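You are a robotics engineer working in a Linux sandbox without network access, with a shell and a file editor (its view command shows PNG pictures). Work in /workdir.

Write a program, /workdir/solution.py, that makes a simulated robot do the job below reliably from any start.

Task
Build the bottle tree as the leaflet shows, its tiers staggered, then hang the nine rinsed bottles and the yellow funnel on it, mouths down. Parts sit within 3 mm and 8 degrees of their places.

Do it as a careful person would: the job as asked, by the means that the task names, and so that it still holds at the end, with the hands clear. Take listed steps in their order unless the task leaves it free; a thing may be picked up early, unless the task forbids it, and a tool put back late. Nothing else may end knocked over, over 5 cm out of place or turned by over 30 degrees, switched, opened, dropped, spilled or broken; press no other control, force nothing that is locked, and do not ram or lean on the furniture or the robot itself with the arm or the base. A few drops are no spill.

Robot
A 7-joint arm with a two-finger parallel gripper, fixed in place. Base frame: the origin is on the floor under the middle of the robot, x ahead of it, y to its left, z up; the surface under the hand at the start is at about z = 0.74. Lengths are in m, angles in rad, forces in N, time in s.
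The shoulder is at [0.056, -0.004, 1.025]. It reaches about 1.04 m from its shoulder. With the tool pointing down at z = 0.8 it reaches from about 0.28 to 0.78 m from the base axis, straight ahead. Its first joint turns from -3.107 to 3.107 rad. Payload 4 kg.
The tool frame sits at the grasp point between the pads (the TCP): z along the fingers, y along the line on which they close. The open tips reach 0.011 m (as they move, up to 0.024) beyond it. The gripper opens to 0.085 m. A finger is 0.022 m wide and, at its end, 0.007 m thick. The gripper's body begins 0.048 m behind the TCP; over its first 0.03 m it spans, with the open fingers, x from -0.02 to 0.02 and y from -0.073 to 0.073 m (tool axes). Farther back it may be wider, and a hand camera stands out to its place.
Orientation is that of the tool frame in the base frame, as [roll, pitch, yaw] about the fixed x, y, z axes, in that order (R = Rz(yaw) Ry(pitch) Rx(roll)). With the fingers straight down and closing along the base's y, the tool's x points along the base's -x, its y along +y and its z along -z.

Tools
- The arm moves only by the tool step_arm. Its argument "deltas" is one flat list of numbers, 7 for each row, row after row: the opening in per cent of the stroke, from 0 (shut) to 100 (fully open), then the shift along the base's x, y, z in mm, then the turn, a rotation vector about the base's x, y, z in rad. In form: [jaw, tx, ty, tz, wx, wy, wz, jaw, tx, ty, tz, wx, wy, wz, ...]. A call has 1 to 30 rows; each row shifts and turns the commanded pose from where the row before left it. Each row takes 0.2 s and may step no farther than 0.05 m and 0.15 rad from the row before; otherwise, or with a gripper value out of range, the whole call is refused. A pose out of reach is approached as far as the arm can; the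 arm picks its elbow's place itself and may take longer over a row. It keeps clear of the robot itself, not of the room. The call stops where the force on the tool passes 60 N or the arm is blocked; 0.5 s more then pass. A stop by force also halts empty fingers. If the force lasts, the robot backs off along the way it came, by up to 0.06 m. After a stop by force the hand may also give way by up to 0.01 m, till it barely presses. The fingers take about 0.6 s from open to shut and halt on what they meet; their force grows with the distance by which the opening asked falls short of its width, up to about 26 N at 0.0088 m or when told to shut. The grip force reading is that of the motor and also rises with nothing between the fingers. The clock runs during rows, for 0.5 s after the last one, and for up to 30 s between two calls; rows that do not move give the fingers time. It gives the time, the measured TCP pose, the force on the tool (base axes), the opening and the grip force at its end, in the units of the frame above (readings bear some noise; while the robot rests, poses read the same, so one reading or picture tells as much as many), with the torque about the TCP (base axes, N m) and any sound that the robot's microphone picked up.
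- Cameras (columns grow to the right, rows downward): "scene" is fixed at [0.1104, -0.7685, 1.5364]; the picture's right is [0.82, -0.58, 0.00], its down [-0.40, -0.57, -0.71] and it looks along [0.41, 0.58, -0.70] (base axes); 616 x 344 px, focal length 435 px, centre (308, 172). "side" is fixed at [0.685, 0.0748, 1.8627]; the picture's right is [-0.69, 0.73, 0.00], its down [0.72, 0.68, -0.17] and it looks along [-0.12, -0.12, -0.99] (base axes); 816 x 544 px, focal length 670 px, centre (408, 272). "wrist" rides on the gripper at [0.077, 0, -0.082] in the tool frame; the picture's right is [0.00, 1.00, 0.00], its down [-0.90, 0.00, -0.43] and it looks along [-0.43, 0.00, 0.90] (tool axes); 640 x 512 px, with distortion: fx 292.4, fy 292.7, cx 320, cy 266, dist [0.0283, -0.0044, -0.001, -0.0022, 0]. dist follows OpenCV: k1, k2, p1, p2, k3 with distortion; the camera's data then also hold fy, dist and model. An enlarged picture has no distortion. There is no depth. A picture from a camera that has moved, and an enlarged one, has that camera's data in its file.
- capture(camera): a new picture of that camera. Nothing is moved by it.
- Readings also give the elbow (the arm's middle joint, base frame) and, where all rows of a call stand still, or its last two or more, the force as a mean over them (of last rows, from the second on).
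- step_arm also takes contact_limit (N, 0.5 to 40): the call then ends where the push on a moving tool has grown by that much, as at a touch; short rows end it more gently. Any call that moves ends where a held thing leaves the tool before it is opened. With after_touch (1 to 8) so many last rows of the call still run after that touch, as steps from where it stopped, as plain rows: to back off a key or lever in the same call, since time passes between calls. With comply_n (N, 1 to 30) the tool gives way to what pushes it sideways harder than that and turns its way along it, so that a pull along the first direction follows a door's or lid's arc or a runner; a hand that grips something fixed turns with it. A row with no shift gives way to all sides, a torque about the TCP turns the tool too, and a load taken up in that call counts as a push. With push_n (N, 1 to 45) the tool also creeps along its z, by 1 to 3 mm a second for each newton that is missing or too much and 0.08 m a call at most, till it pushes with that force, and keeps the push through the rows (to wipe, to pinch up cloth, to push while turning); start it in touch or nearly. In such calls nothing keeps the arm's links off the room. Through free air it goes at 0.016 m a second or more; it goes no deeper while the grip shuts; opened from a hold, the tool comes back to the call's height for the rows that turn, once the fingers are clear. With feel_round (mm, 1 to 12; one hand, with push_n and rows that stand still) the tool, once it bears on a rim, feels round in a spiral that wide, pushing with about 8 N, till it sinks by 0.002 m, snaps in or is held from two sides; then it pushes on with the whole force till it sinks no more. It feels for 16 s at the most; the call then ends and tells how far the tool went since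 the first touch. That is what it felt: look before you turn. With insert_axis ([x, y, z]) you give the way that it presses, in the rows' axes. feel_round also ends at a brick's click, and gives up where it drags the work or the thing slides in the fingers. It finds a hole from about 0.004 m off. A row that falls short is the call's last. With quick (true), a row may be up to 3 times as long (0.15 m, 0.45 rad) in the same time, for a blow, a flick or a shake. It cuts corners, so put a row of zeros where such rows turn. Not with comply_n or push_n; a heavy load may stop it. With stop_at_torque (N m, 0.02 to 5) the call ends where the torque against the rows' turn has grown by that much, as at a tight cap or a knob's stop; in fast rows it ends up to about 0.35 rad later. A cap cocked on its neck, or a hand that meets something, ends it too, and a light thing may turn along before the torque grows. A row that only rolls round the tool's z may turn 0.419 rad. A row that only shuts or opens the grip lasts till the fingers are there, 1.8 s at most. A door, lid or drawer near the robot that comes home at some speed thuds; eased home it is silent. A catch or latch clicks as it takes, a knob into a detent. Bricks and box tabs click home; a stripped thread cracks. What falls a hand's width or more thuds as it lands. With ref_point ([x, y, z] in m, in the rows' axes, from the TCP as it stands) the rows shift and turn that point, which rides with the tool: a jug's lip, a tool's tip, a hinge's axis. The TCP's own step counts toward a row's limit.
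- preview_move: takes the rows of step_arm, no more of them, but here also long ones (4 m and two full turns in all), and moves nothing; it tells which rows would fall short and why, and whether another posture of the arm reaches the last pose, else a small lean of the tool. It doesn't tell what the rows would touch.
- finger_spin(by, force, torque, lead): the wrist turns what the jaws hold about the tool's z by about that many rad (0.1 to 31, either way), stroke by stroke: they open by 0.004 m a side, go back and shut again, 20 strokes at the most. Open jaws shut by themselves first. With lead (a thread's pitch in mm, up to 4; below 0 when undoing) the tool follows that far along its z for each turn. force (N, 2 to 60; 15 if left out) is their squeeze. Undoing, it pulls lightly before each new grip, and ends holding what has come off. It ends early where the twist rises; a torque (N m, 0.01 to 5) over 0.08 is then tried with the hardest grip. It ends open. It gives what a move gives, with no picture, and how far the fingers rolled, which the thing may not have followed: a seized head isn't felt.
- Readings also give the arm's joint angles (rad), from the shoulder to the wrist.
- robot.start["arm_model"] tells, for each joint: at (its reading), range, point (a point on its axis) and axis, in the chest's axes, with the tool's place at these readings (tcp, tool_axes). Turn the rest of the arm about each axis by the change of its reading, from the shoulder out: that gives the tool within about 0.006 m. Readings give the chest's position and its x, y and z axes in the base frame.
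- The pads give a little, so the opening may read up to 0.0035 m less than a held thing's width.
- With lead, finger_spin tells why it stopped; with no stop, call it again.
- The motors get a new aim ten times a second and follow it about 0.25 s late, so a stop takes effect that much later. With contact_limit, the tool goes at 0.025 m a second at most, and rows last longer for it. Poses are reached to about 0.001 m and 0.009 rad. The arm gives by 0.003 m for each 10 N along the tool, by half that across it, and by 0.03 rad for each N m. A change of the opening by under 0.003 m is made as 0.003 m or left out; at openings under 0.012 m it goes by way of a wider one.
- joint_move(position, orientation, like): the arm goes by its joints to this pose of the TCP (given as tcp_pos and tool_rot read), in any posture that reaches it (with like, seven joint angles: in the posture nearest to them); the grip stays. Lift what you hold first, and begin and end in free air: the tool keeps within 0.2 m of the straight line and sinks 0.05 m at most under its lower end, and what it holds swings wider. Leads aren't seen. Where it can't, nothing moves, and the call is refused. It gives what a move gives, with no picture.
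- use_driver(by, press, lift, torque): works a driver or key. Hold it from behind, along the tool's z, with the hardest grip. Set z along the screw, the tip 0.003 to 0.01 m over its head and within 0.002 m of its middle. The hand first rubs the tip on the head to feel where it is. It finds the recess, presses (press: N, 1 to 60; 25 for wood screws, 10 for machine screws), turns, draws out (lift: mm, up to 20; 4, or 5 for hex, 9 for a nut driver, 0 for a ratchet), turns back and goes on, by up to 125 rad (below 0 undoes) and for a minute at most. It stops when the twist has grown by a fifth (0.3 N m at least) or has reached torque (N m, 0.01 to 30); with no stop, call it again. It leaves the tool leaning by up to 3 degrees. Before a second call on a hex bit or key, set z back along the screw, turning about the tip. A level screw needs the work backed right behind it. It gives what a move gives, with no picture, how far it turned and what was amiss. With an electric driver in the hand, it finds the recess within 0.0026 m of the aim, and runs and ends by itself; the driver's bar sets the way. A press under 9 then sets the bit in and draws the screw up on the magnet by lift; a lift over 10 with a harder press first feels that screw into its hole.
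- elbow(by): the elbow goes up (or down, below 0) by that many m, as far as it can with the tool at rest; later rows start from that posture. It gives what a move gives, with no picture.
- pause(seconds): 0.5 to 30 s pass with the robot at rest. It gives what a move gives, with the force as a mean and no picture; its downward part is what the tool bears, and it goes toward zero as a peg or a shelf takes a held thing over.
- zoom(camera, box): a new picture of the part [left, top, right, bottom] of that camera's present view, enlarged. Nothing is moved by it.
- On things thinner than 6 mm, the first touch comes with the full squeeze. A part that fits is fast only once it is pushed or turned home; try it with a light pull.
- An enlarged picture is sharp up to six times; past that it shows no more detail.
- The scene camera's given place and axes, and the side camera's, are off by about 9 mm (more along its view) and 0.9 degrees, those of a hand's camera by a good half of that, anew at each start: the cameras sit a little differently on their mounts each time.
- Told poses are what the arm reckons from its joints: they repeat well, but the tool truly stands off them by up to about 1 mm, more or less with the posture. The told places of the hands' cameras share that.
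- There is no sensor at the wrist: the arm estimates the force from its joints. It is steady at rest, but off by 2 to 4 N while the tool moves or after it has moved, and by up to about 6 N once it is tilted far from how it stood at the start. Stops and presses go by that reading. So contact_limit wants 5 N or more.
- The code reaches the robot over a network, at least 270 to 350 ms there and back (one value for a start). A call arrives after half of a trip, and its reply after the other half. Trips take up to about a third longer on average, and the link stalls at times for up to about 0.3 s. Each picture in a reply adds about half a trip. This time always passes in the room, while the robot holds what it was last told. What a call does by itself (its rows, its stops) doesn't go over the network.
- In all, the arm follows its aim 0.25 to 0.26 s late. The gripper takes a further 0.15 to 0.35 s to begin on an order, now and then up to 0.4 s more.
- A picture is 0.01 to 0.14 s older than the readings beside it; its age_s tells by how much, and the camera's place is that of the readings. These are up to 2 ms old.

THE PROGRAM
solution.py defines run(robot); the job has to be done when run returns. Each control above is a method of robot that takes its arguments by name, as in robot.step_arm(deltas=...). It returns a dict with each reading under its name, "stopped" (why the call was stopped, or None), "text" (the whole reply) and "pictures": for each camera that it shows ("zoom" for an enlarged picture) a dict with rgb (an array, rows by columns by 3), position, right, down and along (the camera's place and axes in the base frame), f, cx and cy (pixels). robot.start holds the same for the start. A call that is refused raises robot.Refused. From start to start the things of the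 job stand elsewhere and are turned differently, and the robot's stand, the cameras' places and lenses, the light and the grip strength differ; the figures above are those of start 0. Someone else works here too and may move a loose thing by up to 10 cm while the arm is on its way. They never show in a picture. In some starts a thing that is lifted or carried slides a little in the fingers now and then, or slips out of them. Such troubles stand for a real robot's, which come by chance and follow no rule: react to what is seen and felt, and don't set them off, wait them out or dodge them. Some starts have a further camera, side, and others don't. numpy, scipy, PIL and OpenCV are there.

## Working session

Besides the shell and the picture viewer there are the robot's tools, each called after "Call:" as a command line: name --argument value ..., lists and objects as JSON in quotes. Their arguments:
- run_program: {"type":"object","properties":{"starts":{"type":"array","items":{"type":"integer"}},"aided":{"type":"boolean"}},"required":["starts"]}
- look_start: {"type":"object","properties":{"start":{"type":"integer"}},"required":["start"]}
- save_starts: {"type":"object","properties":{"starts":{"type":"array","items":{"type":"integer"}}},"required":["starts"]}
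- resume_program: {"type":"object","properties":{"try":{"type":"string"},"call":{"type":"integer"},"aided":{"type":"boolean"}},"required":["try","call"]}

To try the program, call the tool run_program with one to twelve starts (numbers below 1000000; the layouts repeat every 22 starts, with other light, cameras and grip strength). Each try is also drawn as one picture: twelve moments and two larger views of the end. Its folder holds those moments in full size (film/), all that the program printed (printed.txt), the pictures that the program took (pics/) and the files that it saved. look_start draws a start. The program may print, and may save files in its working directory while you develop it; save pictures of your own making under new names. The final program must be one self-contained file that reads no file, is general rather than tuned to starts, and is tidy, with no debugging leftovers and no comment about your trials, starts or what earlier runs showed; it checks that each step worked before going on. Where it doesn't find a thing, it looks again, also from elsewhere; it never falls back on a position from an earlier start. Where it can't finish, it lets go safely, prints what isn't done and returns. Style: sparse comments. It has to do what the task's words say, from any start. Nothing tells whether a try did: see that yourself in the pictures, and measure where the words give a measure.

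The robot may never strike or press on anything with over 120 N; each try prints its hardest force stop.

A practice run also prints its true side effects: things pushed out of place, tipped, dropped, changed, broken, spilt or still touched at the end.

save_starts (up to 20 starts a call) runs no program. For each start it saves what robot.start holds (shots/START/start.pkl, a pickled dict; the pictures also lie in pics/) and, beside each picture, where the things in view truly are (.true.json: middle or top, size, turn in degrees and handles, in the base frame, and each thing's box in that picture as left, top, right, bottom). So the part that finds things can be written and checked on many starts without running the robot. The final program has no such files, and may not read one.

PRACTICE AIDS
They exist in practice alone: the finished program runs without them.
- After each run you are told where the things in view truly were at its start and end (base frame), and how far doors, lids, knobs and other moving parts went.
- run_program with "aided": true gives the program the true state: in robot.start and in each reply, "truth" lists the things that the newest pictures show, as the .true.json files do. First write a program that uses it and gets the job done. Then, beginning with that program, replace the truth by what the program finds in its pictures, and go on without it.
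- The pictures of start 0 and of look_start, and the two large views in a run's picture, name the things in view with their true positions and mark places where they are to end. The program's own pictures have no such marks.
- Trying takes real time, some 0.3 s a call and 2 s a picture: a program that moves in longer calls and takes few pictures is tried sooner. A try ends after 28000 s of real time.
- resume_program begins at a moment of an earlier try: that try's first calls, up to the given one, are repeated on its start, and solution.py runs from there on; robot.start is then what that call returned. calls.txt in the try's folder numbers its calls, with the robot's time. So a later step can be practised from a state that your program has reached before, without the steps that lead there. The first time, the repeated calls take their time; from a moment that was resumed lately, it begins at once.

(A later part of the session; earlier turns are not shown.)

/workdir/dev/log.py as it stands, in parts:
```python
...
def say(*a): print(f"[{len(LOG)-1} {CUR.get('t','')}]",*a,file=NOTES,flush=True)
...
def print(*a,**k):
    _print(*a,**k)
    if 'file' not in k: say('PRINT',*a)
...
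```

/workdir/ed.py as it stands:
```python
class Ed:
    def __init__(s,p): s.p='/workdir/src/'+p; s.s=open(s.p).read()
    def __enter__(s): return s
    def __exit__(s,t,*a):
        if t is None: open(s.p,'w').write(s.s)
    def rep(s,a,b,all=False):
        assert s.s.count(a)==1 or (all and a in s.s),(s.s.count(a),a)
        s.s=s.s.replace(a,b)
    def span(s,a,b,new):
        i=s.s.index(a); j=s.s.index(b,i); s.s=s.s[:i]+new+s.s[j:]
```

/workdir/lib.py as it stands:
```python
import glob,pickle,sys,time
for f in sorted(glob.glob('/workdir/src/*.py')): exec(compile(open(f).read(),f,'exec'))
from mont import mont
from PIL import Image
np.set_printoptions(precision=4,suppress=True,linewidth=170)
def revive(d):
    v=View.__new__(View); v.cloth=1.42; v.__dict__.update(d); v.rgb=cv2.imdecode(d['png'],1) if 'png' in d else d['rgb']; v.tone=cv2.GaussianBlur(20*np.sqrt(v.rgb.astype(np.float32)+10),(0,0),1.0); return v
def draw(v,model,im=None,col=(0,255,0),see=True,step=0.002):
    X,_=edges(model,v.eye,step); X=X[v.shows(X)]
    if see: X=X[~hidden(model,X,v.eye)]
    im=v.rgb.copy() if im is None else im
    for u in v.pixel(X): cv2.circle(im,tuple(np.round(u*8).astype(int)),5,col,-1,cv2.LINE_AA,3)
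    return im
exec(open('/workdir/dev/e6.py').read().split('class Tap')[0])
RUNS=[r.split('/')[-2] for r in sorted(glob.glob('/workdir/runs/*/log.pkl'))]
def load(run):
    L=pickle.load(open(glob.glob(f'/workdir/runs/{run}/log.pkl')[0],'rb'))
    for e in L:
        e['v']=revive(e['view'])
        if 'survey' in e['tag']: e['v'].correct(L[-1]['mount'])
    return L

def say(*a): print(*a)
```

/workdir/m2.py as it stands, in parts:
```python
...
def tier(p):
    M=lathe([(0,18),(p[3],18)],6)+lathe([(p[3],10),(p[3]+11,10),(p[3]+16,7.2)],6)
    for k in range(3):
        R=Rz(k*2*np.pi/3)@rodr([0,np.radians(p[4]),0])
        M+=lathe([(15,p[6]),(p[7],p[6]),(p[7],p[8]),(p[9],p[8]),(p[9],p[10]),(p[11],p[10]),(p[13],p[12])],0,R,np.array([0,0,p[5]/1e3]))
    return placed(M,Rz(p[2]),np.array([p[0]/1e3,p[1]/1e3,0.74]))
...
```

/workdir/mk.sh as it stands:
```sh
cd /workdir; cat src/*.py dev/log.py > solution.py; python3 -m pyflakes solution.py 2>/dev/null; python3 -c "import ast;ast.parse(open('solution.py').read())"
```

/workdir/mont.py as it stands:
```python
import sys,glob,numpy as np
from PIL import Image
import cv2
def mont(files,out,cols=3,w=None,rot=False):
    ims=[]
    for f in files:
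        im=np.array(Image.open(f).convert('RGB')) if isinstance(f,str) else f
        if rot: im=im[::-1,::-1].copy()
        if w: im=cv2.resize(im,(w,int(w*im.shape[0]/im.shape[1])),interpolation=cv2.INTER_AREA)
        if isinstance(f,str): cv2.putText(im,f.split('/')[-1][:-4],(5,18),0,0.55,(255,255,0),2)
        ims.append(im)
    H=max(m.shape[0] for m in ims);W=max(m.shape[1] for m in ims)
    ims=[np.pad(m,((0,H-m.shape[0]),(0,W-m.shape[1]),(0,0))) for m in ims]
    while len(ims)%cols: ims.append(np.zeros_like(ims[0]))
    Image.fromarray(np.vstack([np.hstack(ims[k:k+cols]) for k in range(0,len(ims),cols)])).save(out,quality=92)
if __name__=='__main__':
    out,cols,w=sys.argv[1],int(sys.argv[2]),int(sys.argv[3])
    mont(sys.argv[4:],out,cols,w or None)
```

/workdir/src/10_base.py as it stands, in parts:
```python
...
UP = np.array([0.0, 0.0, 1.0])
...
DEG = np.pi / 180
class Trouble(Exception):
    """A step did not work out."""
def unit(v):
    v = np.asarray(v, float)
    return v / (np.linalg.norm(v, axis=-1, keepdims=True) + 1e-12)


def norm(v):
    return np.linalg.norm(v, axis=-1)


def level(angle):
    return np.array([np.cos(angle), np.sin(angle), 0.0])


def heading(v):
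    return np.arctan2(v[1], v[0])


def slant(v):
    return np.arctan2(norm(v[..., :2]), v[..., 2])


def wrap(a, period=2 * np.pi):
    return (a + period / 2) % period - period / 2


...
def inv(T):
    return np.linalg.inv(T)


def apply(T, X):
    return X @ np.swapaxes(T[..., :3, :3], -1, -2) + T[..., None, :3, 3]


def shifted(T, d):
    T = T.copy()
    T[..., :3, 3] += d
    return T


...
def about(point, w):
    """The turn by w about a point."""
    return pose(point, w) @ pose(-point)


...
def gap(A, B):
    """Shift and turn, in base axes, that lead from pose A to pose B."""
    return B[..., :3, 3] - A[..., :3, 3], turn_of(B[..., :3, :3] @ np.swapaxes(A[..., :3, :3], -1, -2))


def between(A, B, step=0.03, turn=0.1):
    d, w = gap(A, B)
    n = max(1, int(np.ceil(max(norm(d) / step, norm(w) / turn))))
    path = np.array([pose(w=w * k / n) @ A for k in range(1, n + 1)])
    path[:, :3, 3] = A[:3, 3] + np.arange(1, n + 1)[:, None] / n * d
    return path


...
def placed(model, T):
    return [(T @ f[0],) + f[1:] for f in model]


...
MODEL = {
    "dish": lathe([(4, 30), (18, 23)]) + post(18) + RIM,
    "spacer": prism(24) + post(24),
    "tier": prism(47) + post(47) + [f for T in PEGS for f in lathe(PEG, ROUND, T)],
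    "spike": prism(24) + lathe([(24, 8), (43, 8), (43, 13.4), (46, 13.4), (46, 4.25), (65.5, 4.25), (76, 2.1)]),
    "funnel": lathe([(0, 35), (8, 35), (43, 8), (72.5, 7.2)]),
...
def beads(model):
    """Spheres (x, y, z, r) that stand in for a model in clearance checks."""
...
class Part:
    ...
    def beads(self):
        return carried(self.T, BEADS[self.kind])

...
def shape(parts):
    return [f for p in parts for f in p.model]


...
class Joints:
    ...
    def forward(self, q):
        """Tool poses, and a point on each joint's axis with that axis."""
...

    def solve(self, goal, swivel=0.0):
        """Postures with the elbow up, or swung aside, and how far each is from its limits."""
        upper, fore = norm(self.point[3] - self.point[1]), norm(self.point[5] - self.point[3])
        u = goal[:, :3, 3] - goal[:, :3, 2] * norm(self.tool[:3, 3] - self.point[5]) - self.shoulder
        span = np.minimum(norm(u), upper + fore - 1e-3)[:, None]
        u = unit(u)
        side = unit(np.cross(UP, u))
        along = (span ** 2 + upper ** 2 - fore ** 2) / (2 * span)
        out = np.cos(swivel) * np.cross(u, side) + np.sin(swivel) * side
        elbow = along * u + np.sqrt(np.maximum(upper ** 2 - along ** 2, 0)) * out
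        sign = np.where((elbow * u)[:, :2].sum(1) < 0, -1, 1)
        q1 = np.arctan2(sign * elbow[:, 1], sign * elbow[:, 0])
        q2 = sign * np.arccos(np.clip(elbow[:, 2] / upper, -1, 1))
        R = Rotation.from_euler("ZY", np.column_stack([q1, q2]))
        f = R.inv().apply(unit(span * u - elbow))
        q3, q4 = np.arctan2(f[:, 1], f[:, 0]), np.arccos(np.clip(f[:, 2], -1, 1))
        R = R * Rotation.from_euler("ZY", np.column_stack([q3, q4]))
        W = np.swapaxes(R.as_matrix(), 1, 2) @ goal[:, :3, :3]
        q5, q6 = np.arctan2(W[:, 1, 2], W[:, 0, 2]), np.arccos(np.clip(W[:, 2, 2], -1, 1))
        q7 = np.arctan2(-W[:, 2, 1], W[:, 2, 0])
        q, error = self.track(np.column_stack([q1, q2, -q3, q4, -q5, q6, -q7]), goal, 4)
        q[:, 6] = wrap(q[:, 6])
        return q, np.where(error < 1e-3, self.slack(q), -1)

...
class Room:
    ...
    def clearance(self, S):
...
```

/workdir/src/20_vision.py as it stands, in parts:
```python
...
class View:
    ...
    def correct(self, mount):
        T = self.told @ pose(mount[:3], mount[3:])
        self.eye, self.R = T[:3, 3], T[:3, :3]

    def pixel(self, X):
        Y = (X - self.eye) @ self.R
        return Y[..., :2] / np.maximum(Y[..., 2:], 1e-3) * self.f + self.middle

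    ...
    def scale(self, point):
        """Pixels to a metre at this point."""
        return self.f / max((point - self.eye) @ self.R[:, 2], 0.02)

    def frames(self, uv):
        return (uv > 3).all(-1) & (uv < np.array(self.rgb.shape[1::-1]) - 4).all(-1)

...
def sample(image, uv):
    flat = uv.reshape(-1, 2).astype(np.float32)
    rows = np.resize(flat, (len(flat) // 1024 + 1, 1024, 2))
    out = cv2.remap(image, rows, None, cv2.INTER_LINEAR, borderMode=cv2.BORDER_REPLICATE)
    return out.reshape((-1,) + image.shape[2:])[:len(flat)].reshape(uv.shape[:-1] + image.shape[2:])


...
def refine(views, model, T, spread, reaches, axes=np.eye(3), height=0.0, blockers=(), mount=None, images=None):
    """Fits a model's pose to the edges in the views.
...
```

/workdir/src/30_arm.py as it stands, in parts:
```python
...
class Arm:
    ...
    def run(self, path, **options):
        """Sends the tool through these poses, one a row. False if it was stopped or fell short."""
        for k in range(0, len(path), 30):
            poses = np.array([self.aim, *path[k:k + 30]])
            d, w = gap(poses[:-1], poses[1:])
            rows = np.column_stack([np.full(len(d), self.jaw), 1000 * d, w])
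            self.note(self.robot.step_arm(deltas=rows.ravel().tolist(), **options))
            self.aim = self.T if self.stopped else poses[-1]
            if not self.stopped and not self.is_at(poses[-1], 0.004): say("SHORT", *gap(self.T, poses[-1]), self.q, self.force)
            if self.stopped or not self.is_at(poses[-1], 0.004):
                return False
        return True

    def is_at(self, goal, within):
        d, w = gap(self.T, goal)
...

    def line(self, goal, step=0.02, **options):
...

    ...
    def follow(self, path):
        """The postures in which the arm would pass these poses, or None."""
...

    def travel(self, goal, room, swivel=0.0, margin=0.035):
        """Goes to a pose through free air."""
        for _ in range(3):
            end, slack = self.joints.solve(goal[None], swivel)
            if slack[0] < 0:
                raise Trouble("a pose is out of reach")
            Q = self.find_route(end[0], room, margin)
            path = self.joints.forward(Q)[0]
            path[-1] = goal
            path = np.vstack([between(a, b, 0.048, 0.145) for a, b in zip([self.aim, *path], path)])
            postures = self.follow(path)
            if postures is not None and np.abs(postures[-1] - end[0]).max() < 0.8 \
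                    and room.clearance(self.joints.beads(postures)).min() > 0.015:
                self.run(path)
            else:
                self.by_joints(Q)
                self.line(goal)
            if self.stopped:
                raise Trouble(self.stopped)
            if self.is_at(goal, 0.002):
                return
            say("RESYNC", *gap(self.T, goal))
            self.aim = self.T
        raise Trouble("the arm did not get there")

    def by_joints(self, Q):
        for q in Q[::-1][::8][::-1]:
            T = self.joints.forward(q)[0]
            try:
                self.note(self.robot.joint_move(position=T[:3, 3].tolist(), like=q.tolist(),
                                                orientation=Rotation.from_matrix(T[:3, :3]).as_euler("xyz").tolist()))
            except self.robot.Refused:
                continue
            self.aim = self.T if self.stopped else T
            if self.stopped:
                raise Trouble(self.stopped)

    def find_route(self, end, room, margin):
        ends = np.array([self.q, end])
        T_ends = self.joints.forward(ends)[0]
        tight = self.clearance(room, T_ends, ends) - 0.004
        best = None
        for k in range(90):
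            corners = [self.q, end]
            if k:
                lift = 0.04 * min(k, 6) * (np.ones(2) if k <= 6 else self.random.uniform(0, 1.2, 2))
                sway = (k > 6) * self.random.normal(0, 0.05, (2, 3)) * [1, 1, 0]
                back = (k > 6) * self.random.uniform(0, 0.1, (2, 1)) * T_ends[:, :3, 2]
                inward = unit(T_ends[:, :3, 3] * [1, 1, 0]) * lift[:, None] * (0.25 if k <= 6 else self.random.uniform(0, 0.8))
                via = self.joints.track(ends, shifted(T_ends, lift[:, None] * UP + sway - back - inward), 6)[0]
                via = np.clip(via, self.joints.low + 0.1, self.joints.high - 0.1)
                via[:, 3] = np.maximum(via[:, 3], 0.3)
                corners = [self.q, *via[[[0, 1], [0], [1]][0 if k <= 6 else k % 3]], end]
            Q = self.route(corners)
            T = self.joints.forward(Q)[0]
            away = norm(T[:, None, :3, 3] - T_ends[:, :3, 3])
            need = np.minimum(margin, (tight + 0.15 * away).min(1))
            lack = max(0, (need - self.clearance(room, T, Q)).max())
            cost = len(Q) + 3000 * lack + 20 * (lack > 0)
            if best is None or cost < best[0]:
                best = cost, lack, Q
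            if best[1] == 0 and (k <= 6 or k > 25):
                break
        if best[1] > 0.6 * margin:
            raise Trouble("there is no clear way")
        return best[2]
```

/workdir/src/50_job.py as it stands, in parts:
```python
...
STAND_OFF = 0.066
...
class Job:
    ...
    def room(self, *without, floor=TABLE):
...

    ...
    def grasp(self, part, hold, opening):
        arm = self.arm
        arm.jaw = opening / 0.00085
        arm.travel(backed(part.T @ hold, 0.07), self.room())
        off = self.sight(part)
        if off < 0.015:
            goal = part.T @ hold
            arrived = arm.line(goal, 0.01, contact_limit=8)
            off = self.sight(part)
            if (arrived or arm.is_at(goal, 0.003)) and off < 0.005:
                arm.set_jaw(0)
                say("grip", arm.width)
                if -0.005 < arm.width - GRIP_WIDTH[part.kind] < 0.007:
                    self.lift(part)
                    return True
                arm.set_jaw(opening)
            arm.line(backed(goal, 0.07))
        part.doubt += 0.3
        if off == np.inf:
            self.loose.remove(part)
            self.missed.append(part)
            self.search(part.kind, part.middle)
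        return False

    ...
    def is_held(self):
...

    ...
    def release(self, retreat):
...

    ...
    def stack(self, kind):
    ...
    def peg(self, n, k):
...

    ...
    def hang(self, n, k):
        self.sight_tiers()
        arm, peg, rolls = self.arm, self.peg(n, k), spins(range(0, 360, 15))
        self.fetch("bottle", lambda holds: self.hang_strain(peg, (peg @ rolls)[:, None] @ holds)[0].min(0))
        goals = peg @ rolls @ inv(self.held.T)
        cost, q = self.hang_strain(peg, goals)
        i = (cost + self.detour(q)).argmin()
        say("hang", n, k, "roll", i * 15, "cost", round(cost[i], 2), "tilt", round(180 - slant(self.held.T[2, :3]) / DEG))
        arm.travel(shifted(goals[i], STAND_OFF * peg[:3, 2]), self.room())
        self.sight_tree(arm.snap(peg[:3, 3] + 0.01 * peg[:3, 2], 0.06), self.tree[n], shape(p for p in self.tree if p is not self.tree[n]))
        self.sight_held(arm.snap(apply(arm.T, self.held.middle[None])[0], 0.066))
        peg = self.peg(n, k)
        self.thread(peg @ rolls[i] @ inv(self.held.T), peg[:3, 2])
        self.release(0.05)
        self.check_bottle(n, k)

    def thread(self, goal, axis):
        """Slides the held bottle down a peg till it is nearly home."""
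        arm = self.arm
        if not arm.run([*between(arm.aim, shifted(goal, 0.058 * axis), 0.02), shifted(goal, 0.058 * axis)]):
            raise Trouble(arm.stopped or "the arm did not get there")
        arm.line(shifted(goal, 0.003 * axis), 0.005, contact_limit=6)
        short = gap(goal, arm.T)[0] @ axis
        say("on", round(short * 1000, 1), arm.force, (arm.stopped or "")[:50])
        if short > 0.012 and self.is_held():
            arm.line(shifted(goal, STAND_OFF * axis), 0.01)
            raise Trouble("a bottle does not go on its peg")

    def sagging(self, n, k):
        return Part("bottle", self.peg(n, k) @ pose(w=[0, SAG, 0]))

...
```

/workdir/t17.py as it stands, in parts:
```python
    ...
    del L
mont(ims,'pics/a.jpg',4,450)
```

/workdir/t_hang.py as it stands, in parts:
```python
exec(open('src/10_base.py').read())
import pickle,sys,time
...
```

```bash
cd /workdir && grep -c joint_move runs/015*/calls.txt | tr '\n' ' '; cat > t20.py <<'EOF'
exec(open('lib.py').read())
for run in sys.argv[2:]:
    L=pickle.load(open(f'runs/{run}/log.pkl','rb')); last=None
    for i,e in enumerate(L):
        tr=e['truth'] or []
        d=[t for t in tr if t['name']=='drip dish']
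        if not d: continue
        d=d[0]; c=np.array(d['centre'])
        row=[]
        for t in sorted(tr,key=lambda t:t['centre'][2]):
            p=np.array(t['centre'])
            if t['name']=='peg tier': p=p-0.0178*level(t['yaw']*DEG)
            if t['name'] not in('drip dish','rinsed bottle') and norm((p-c)[:2])<0.012 and p[2]<1.05:
                row.append(f"{t['name'].split()[-1][:4]} {wrap(t['yaw']-d['yaw'],60):+.0f}/{t['tilt']:.0f} {norm((p-c)[:2])*1000:.1f}")
        s=' | '.join(row)
        if sys.argv[1]=='all' and s!=last: print(i,e['tag'][:28].ljust(28),len(e['hung']),s)
        last=s
    print(run,last)
    if sys.argv[1]=='one': print(L[-1]['truth'][:3]); print({t['name'] for t in L[-1]['truth']})
    del L
EOF
python3 t20.py one 015_start22; python3 t20.py all 015_start22 | cut -c1-200; python3 t20.py end $(ls runs | grep -E "^01[35]")
```

```text
runs/015_start22/calls.txt:0 runs/015_start24/calls.txt:22 runs/015_start25/calls.txt:7 runs/015_start26/calls.txt:8 runs/015_start27/calls.txt:9 runs/015_start28/calls.txt:14 runs/015_start30/calls.txt:14 runs/015_start31/calls.txt:8 runs/015_start32/calls.txt:18 runs/015_start33/calls.txt:14 015_start22 spac -1/0 0.0 | tier -1/0 1.0 | tier -3/0 0.4 | tier -6/0 0.5 | spac -6/0 0.0 | spik -6/0 1.0
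[{'name': 'drip dish', 'centre': [0.63, -0.112, 0.757], 'size': [0.232, 0.232, 0.034], 'yaw': 18.0, 'tilt': 0, 'foot_top_z': [0.74, 0.774]}, {'name': 'white spacer', 'centre': [0.63, -0.112, 0.778], 'size': [0.036, 0.042, 0.04], 'yaw': 137.0, 'tilt': 0, 'foot_top_z': [0.758, 0.798]}, {'name': 'peg tier', 'centre': [0.642, -0.124, 0.818], 'size': [0.11, 0.126, 0.072], 'yaw': -43.0, 'tilt': 0, 'foot_top_z': [0.782, 0.854]}]
{'drip dish', 'peg tier', 'rinsed bottle', 'white spacer', 'top spike'}
0 survey                       0 
23 check_top stack              0 spac +0/0 0.0
27 check_top stack              0 spac +0/0 0.0 | tier -1/0 0.1
31 check_top stack              0 spac +0/0 0.0 | tier -1/0 0.1 | tier -1/0 1.1
35 check_top stack              0 spac -1/0 0.0 | tier -1/0 0.1 | tier -1/0 1.1 | tier -1/0 2.0
39 check_top stack              0 spac -1/0 0.0 | tier -1/0 0.1 | tier -1/0 1.1 | tier -1/0 2.0 | spac -2/0 2.0
43 check_top stack              0 spac -1/0 0.0 | tier -1/0 0.1 | tier -1/0 1.1 | tier -1/0 2.0 | spac -2/0 1.0 | spik -2/0 1.0
49 check_bottle hang            1 spac -1/0 0.0 | tier -3/0 0.8 | tier -3/0 0.6 | tier -3/0 1.3 | spac -4/0 1.0 | spik -4/0 0.0
55 check_bottle hang            2 spac -1/0 0.0 | tier -2/0 0.9 | tier -2/0 0.4 | tier -2/0 1.1 | spac -3/0 0.0 | spik -3/0 0.0
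67 check_bottle hang            4 spac -1/0 0.0 | tier -2/0 0.9 | tier -1/0 0.3 | tier -1/0 0.2 | spac -2/0 0.0 | spik -2/0 0.0
73 check_bottle hang            5 spac -1/0 0.0 | tier -2/0 0.9 | tier -3/0 0.4 | tier -3/0 0.4 | spac -3/0 0.0 | spik -3/0 1.0
79 check_bottle hang            6 spac -1/0 0.0 | tier -2/0 0.9 | tier -2/0 0.4 | tier -2/0 0.1 | spac -3/0 0.0 | spik -3/0 1.0
97 check_bottle hang            9 spac -1/0 0.0 | tier -1/0 1.0 | tier -3/0 0.4 | tier -6/0 0.5 | spac -6/0 0.0 | spik -6/0 1.0
015_start22 spac -1/0 0.0 | tier -1/0 1.0 | tier -3/0 0.4 | tier -6/0 0.5 | spac -6/0 0.0 | spik -6/0 1.0
013_start1 spac -1/0 0.0 | tier -2/0 0.9 | tier -3/0 0.7 | tier -2/0 1.2 | spac -2/0 0.0 | spik -2/0 1.0
013_start12 spac -1/0 0.0 | tier -1/0 0.6 | tier -1/0 0.5 | tier -1/0 0.5 | spac -1/0 1.0 | spik -1/0 1.4
013_start13 spac +1/0 0.0 | tier +1/0 1.3 | tier +0/0 0.8 | tier -1/0 1.7 | spac -1/0 1.4 | spik -2/0 1.4
013_start14 
013_start15 spac -1/0 0.0 | tier -2/0 0.4 | tier -2/0 0.5 | tier -3/0 1.9 | spac -3/0 1.4 | spik -3/0 1.4
013_start16 spac -1/0 0.0 | tier -2/0 1.2 | tier -1/0 0.9 | tier +2/0 0.4 | spac +1/0 1.4 | spik +1/0 1.4
013_start17 spac +0/0 1.0 | tier +1/0 1.3 | tier +0/0 1.3 | tier +0/0 1.4 | spac +0/0 1.4 | spik +0/0 1.4
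013_start7 spac +1/0 0.0 | tier +3/0 0.7 | tier +1/0 1.0 | tier -1/0 0.5 | spac -1/0 0.0 | spik -1/0 1.0
015_start22 spac -1/0 0.0 | tier -1/0 1.0 | tier -3/0 0.4 | tier -6/0 0.5 | spac -6/0 0.0 | spik -6/0 1.0
015_start24 spac -1/0 0.0 | tier -2/0 0.3 | tier -4/0 1.0 | tier -5/0 0.7 | spac -5/0 1.0 | spik -5/0 1.0
015_start25 spac +0/0 0.0 | tier +0/0 0.5 | tier -1/0 0.6 | tier +1/0 0.5 | spac +1/0 1.0 | spik +1/0 1.0
015_start26 spac +0/0 1.4 | tier +0/0 1.0 | tier +0/0 1.7 | tier +3/0 1.2 | spac +3/0 2.2 | spik +3/0 2.2
015_start27 spac +0/0 1.0 | tier -1/0 0.8 | tier +1/0 0.5 | tier +0/0 0.7 | spac +0/0 1.0 | spik +0/0 0.0
015_start28 spac +0/0 0.0 | tier -3/0 0.7 | tier -5/0 1.0 | tier -6/0 0.4 | spac -6/0 0.0 | spik -6/0 0.0
015_start30 spac -1/0 1.0 | tier -1/0 1.4 | tier +0/0 0.6 | tier -2/0 1.4 | spac -2/0 1.0 | spik -2/0 1.0
015_start31 spac +1/0 0.0 | tier +1/0 1.6 | tier -1/0 1.4 | tier -3/0 1.1 | spac -4/0 1.0 | spik -4/0 1.0
015_start32 spac +0/0 1.0 | tier +1/0 0.2 | tier -1/0 1.5 | tier -2/0 1.7 | spac -2/0 1.4 | spik -2/0 2.0
015_start33 spac -1/0 0.0 | tier -1/0 1.2 | tier -1/0 0.6 | tier -3/0 0.7 | spac -2/0 0.0 | spik -2/0 0.0
```

```bash
cd /workdir && cat > t21.py <<'EOF'
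exec(open('lib.py').read())
ims=[]
for run in sys.argv[1:]:
    L=pickle.load(open(f'runs/{run}/log.pkl','rb')); lf=L[-1]['leaflet']
    g=np.mgrid[150:-150:-0.6,215:-215:-0.6]/1000
    X=apply(lf,np.stack([g[0],g[1],0*g[0]],-1).reshape(-1,3)).reshape(g.shape[1:]+(3,))
    best=None
    for e in L[:20]:
        v=revive(e['view']); v.correct(L[-1]['mount']); ok=v.frames(v.pixel(X[::10,::10])).mean(); s=ok**4*v.scale(lf[:3,3])*abs(unit(v.eye-lf[:3,3])@lf[:3,2])
        if best is None or s>best[0]: best=s,v
    im=sample(best[1].rgb,best[1].pixel(X)).copy(); cv2.putText(im,run[9:],(600,40),0,1.3,(0,0,255),3); ims.append(im); del L
mont(ims,'pics/a.jpg',4,480)
EOF
python3 t21.py $(ls runs | grep -E "^015") 013_start1 013_start7 013_start12 013_start13 013_start14 013_start15 013_start16 013_start17 014_start18 014_start21
```

```text
(no output)
```

View /workdir/pics/a.jpg

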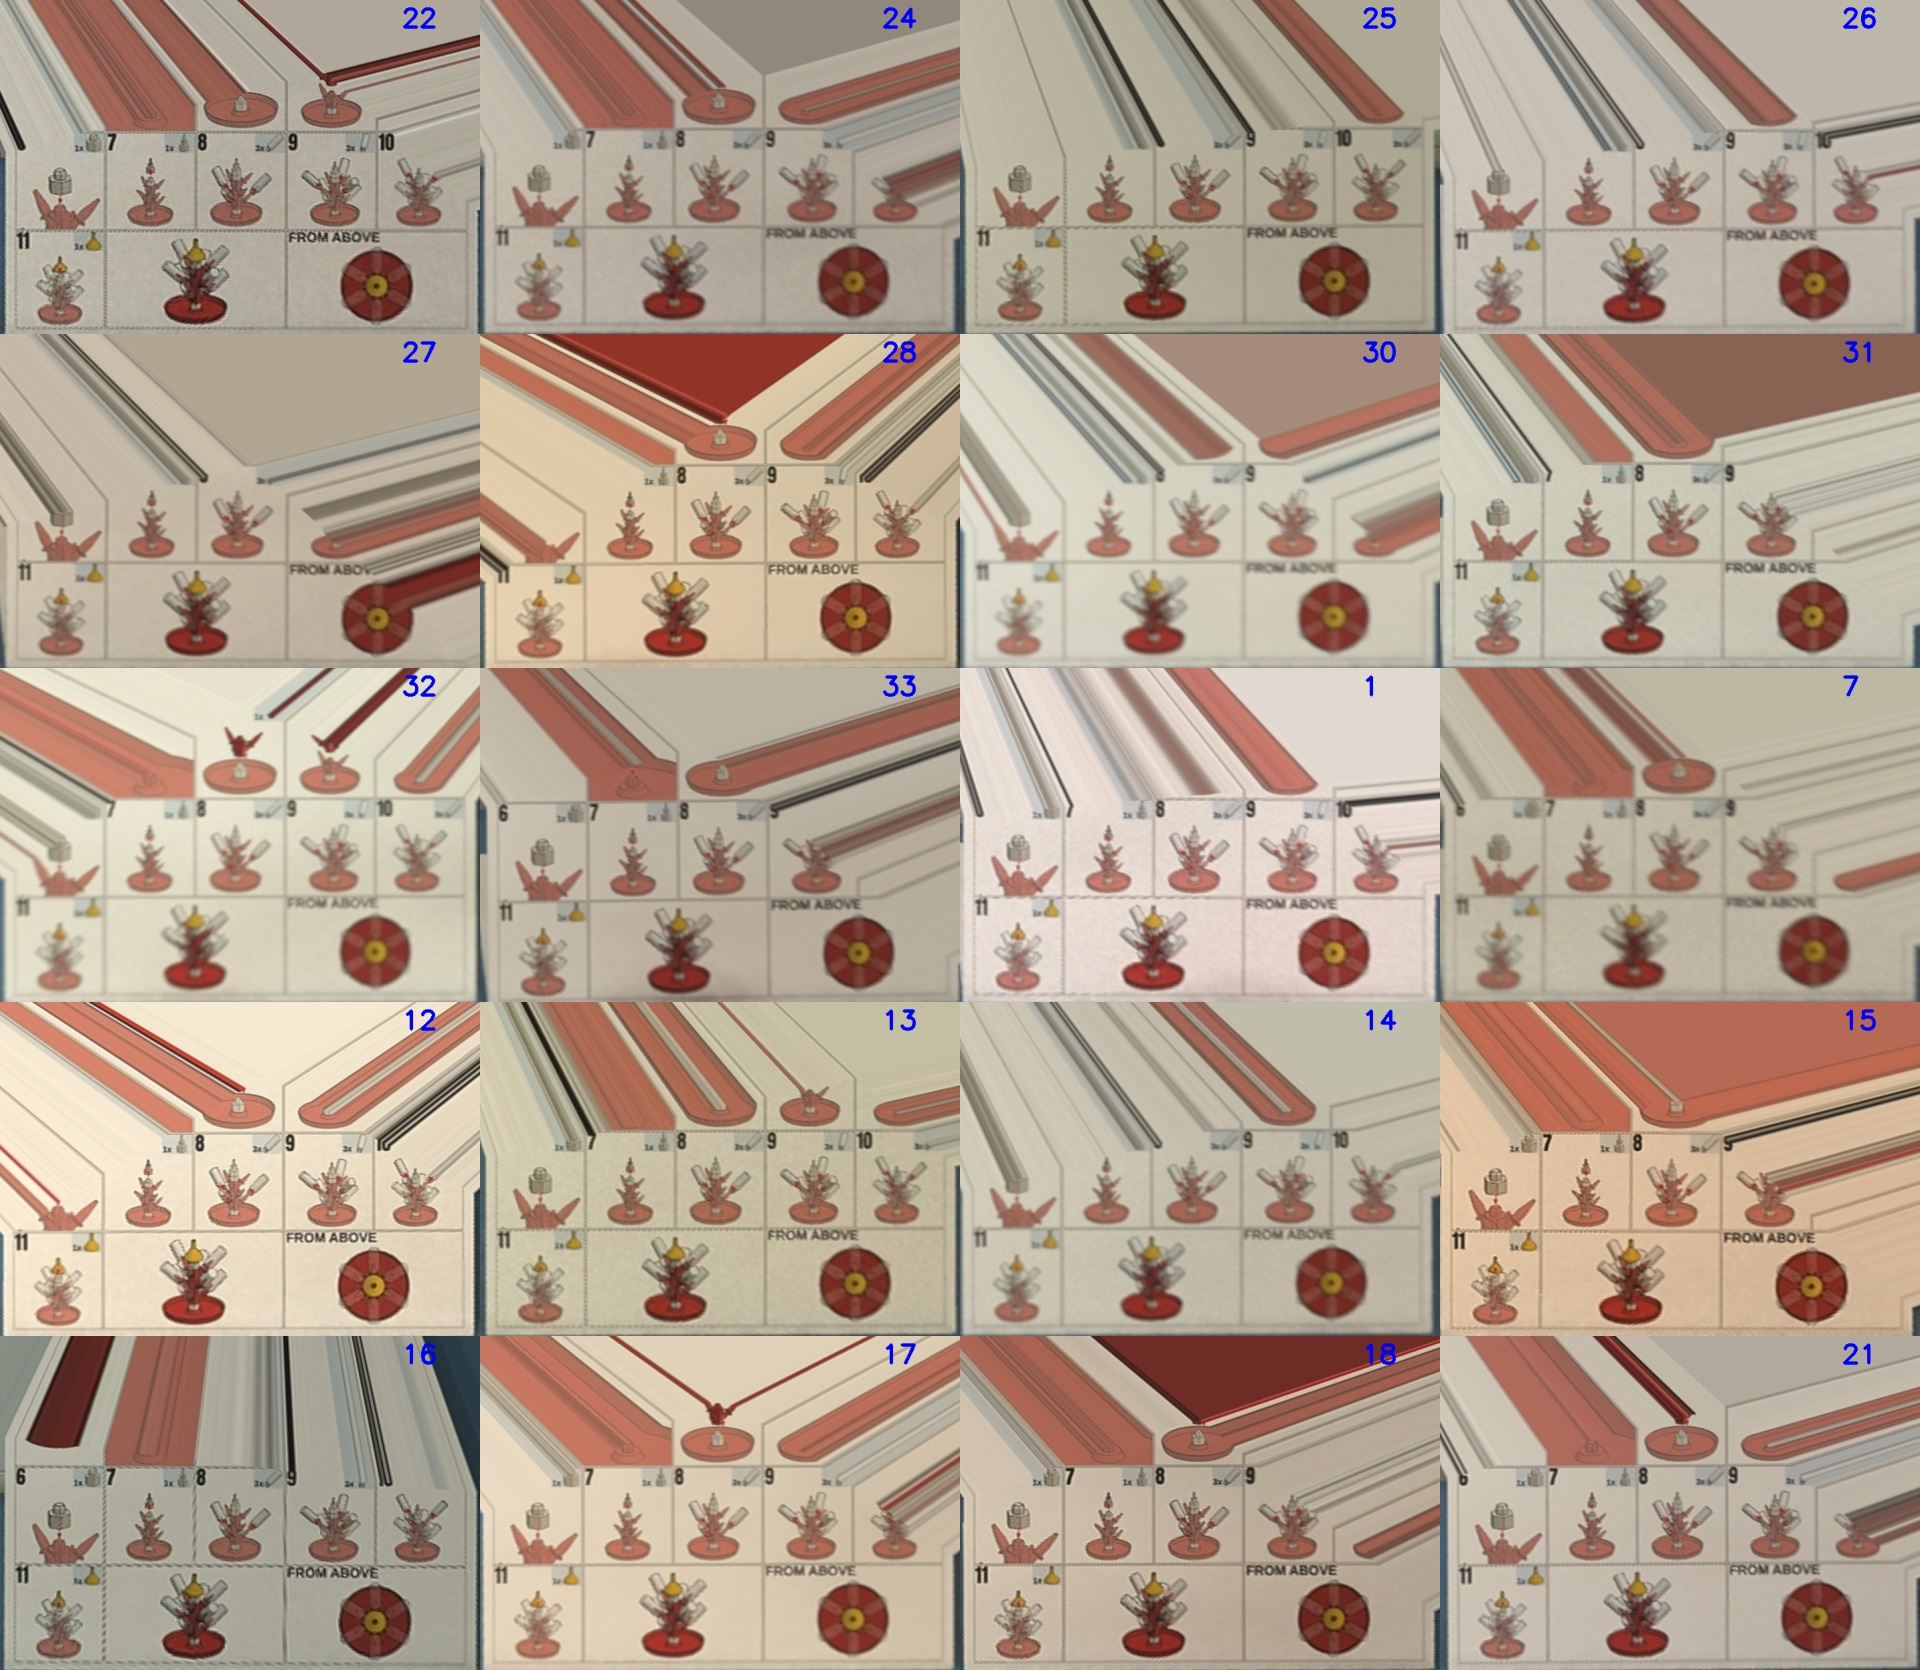

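```bash
cd /workdir && cat > /tmp/e.py <<'EOF'
import sys; sys.path.insert(0,'/workdir')
from ed import Ed
with Ed('30_arm.py') as e:
    e.span("            self.aim = self.T if self.stopped else poses[-1]\n","        return True\n",'''            if self.stopped or not self.is_at(poses[-1], 0.006):
                say("SHORT", *gap(self.T, poses[-1]), self.q, self.force, self.text.splitlines()[-1][:200] if not self.stopped else "")
                self.aim = self.T
                return False
            self.aim = poses[-1]
''')
    e.span("    def travel(self","    def by_joints",'''    def travel(self, goal, room):
        """Goes to a pose through free air: by rows if the arm can follow them, else by its joints."""
        for attempt in range(3):
            end, slack = self.joints.solve(goal[None])
            if slack[0] < 0:
                raise Trouble("a pose is out of reach")
            Q = self.find_route(end[0], room)
            path = self.joints.forward(Q)[0]
            path[-1] = goal
            path = np.vstack([between(a, b, 0.048, 0.145) for a, b in zip([self.aim, *path], path)])
            postures = None if attempt else self.follow(path)
            if postures is None or np.abs(postures[-1] - end[0]).max() > 0.8 \\
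                    or room.clearance(self.joints.beads(postures)).min() < 0.015:
                self.by_joints(Q)
                path = between(self.aim, goal, 0.02)
            if self.run(path) and not self.is_at(goal, 0.002):
                self.run([goal])
            if self.stopped:
                raise Trouble(self.stopped)
            if self.is_at(goal, 0.003):
                return
            say("RESYNC", *gap(self.T, goal))
        raise Trouble("the arm did not get there")

''')
    e.rep("def find_route(self, end, room, margin):","def find_route(self, end, room, margin=0.035):")
with Ed('10_base.py') as e:
    e.rep('''    def solve(self, goal, swivel=0.0):
        """Postures with the elbow up, or swung aside, and how far each is from its limits."""''','''    def solve(self, goal):
        """Postures with the elbow up, and how far each is from its limits."""''')
    e.rep('''        side = unit(np.cross(UP, u))
''','')
    e.rep('''        out = np.cos(swivel) * np.cross(u, side) + np.sin(swivel) * side
''','''        out = np.cross(u, unit(np.cross(UP, u)))
''')
with Ed('50_job.py') as e:
    e.rep("arrived = arm.line(goal, 0.01, contact_limit=8)","arm.line(goal, 0.01, contact_limit=8)")
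    e.rep("if (arrived or arm.is_at(goal, 0.003)) and off < 0.005:","if arm.is_at(goal, 0.003) and off < 0.005:")
    e.span("        peg = self.peg(n, k)\n        self.thread(","        self.release(0.05)",'''        self.thread(self.tree[n], self.peg(n, k) @ rolls[i])
''')
    e.span("    def thread(self","    def sagging",'''    def thread(self, tier, place):
        """Slides the held bottle down a peg till it is nearly home, easing the tier to the middle of its play."""
        arm, axis, goal = self.arm, place[:3, 2], place @ inv(self.held.T)
        entry = shifted(goal, 0.058 * axis)
        if not arm.run([*between(arm.aim, entry, 0.02), entry]):
            raise Trouble(arm.stopped or "the arm did not get there")
        twist = wrap(heading(self.tree[0].T[:3, 0]) - heading(tier.T[:3, 0]), 60 * DEG)
        home = about(tier.middle, np.clip(twist, -2.5 * DEG, 2.5 * DEG) * UP) @ shifted(goal, 0.003 * axis)
        arm.line(home, 0.005, contact_limit=6)
        short = gap(home, arm.T)[0] @ axis
        say("on", round(short * 1000, 1), "twist", round(twist / DEG, 1), arm.force, (arm.stopped or "")[:50])
        if short > 0.009 and self.is_held():
            arm.line(shifted(goal, STAND_OFF * axis), 0.01)
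            raise Trouble("a bottle does not go on its peg")
        tier.T = about(tier.middle, np.clip(twist, -2.5 * DEG, 2.5 * DEG) / 2 * UP) @ tier.T

''')
EOF
python3 /tmp/e.py && sh mk.sh && grep -h "] tier \[" runs/015_start22/notes.txt | awk '{print $1,$(NF-1),$NF}' | paste - - - | head -20; grep -h -E "\] (on|hung)" runs/015*/notes.txt | awk '{print $3,$4}' | sort | uniq -c | sort -k2,2 -k3,3n | awk '{printf "%s:%s×%s ",$2,$3,$1}'
```

```text
[44 ] 0.43	[44 -2.9] 0.46	[44 1.4] 0.55
[50 -30.5] 0.46	[50 -36.6] 0.44	[50 -36.2] 0.55
[56 ] 0.46	[56 18.7] 0.45	[56 15.4] 0.58
[62 4.1] 0.52	[62 3.6] 0.45	[62 4.4] 0.57
[68 8.3] 0.49	[68 21.2] 0.48	[68 19.7] 0.54
[74 -1.9] 0.51	[74 -31.2] 0.5	[74 -28.1] 0.59
[80 0.3] 0.47	[80 5.7] 0.47	[80 2.5] 0.58
[86 1.3] 0.44	[86 -0.6] 0.48	[86 10.6] 0.52
[92 -0.8] 0.46	[92 0.5] 0.43	[92 -5.5] 0.52
[102 -1.1] 0.35	[102 -11.2] 0.4	[102 -50.5] 0.52
hung:-1.5×1 hung:-1.0×5 hung:-0.5×13 hung:0.0×12 hung:-0.0×15 hung:0.5×23 hung:1.0×15 hung:1.5×5 hung:2.0×1 on:2.0×1 on:2.1×2 on:2.3×2 on:2.4×3 on:2.5×2 on:2.6×3 on:2.7×2 on:2.8×3 on:2.9×4 on:3.0×9 on:3.1×4 on:3.2×4 on:3.3×5 on:3.4×4 on:3.5×5 on:3.6×1 on:3.7×5 on:3.8×2 on:3.9×1 on:4.0×3 on:4.1×7 on:4.2×5 on:4.4×6 on:4.5×2 on:4.6×3 on:4.7×1 on:5.1×1 
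```

```bash
cd /workdir && cat > /tmp/e.py <<'EOF'
import sys; sys.path.insert(0,'/workdir')
from ed import Ed
with Ed('50_job.py') as e:
    e.rep("        tier.T = about(tier.middle, np.clip(twist, -2.5 * DEG, 2.5 * DEG) / 2 * UP) @ tier.T\n","")
EOF
python3 /tmp/e.py && sh mk.sh; for r in runs/01[35]*; do echo -n "${r:5} "; grep -E "\] (seat|after)" $r/notes.txt | tail -2 | cut -d']' -f2-4 | cut -c1-60 | tr '\n' ' '; echo; done
```

```text
013_start1  seat [-0.7  0.7  2.3] [1.3 2.  1.5] stopped in row 15: the   after [ -1.6   1.    2.1  13.5 -11.3   0. ] 0.78 
013_start12  seat [1.7 0.1 0.5] [-1.7  1.5  6.6]   after [ 0.8  0.7  2.9 -3.2 -7.3  0. ] 0.75 
013_start13  seat [0.9 0.1 0.6] [-1.1  1.8  4.9]   after [ 0.7  0.4  1.1 -3.6 -2.4  0. ] 0.93 
013_start14  seat [-0.5 -0.4 -1.3] [ 0.4 -1.1  1.5]   after [-0.9 -0.2 -0.4  8.   8.  -2.5] 0.87 
013_start15  seat [-1.   0.2  0.6] [1.2 0.4 3.5] stopped in row 15: the   after [-1.9  0.8  3.2 -5.6 -1.7 -0. ] 0.78 
013_start16  seat [ 0.5 -0.   0.9] [ 1.6 -0.2  4.9]   after [-0.3  0.4  1.1 -2.   5.5 -0. ] 0.93 
013_start17  seat [0.1 0.2 2.2] [0.7 0.7 4.9] stopped in row 15: the for  after [ -0.7   1.6   4.   -5.9 -28.    0.1] 0.71 
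013_start7  seat [ 0.6 -0.4  1.1] [1.5 4.9 1.2] stopped in row 15: the   after [-1.4 -0.7  4.  -1.1 -6.7 -0. ] 0.71 
015_start22  seat [1.1 0.5 0.7] [ 0.6 -1.5  5.1]   after [ 0.6  1.   1.  17.7 10.4 -0. ] 0.91 
015_start24  seat [0.2 0.6 1.4] [ 0.6 -1.2  2.3] stopped in row 15: the   after [-3.9  1.5  4.1  1.4  7.8 -0. ] 0.69 
015_start25  seat [-0.4 -0.2  0.3] [-0.2  0.6  6.1]   after [-0.  -0.1  2.5 22.1 -0.5 -0. ] 0.94 
015_start26  seat [ 1.  -0.8  1. ] [-0.4 -0.8 -2.1] stopped in row 15: t  after [ 0.3 -0.2  0.6  2.3  5.2 -0. ] 0.97 
015_start27  seat [0.5 0.3 0.7] [ 1.  -1.4 -1.9] stopped in row 15: the   after [ 0.4  0.7  1.2 18.7 11.8 -0. ] 0.92 
015_start28  seat [-0.2  0.8  3.4] [ 0.2 -0.2  2.6] stopped in row 15: t  after [-1.  -0.2  3.5 25.9 -5.4 -0. ] 0.74 
015_start30  seat [1.2 0.  0.3] [-1.8 -1.1  7.8]   after [ 0.  -0.3  3.3  3.1 -4.4 -0. ] 0.77 
015_start31  seat [1.1 1.1 2.9] [0.  0.3 1.5] stopped in row 15: the for  after [ -1.4  -0.4   1.4   8.9 -22.6   0.2] 0.64 
015_start32  seat [ 0.2 -0.3  0.5] [0.3 0.4 7.1]   after [ 0.3 -0.1  1.7 -3.1 -0.8  0. ] 0.87 
015_start33  seat [ 1.  -0.  -0.2] [0.5 0.4 3.7]   after [  0.2   0.    2.4  -8.8 -11.8  -0. ] 0.88 
```

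```bash
cd /workdir && cat > t22.py <<'EOF'
exec(open('lib.py').read())
ims=[]
for run in sys.argv[1:]:
    L=pickle.load(open(f'runs/{run}/log.pkl','rb'))
    es=[e for e in L if len(e['tree'])==8]
    if not es: continue
    vs=[revive(e['view']) for e in es]; sp=es[-1]['tree'][6][1]; T0=shifted(sp,0.011*UP)
    T,sh=refine(vs,MODEL['funnel'],T0,[0.003,0.003,0.003,0.05,0.05,0],[3,2,1,1])
    one=[refine([v],MODEL['funnel'],T0,[0.0005,0.0005,0.003,0.05,0.05,0],[3,2,1,1]) for v in vs]
    print(run,len(vs),'z0',round(T0[2,3],4),np.round(gap(T0,T)[0]*1000,1),round(slant(T[:3,2])/DEG,1),round(sh,2),[(round((t[2,3]-T0[2,3])*1000,1),round(s,2)) for t,s in one])
    for v in vs[:2]:
        im=draw(v,placed(MODEL['funnel'],T0),step=0.004); c=v.pixel(T0[:3,3]+0.03*UP); r=0.06*v.scale(T0[:3,3])
        ims.append(cv2.warpAffine(im,np.array([[160/r,0,160-c[0]*160/r],[0,160/r,160-c[1]*160/r]]),(320,320)))
    del L
mont(ims,'pics/a.jpg',6,320)
EOF
python3 t22.py 015_start22 015_start24 015_start26 015_start28 015_start30 015_start31 013_start7 013_start17 013_start15
```

```text
015_start22 2 z0 0.9592 [0.6 0.9 0.2] 0.3 0.74 [(np.float64(1.0), np.float64(0.93)), (np.float64(1.1), np.float64(0.72))]
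015_start24 2 z0 0.9588 [-4.1  1.7  1.3] 0.4 0.63 [(np.float64(-1.9), np.float64(0.51)), (np.float64(-2.3), np.float64(0.48))]
015_start26 3 z0 0.9589 [ 0.3 -0.3  0.2] 0.2 0.67 [(np.float64(0.6), np.float64(0.96)), (np.float64(0.7), np.float64(0.63)), (np.float64(1.3), np.float64(0.65))]
015_start28 3 z0 0.9591 [-0.7  1.1  0.4] 1.7 0.56 [(np.float64(3.3), np.float64(0.76)), (np.float64(1.0), np.float64(0.63)), (np.float64(-0.2), np.float64(0.57))]
015_start30 2 z0 0.9592 [0.6 0.5 0.4] 0.3 0.49 [(np.float64(2.5), np.float64(0.81)), (np.float64(0.4), np.float64(0.62))]
015_start31 3 z0 0.9593 [-0.2  0.6  0.2] 1.9 0.58 [(np.float64(0.9), np.float64(0.64)), (np.float64(0.3), np.float64(0.65)), (np.float64(0.6), np.float64(0.56))]
013_start7 2 z0 0.9587 [ 0.2 -0.1  0.4] 0.4 0.57 [(np.float64(2.9), np.float64(0.68)), (np.float64(0.6), np.float64(0.65))]
013_start17 2 z0 0.9591 [0.6 0.6 0.6] 1.9 0.57 [(np.float64(3.3), np.float64(0.71)), (np.float64(1.0), np.float64(0.65))]
013_start15 3 z0 0.959 [-1.1 -0.4  0.2] 0.5 0.58 [(np.float64(2.6), np.float64(0.78)), (np.float64(-0.2), np.float64(0.6)), (np.float64(1.1), np.float64(0.66))]
```

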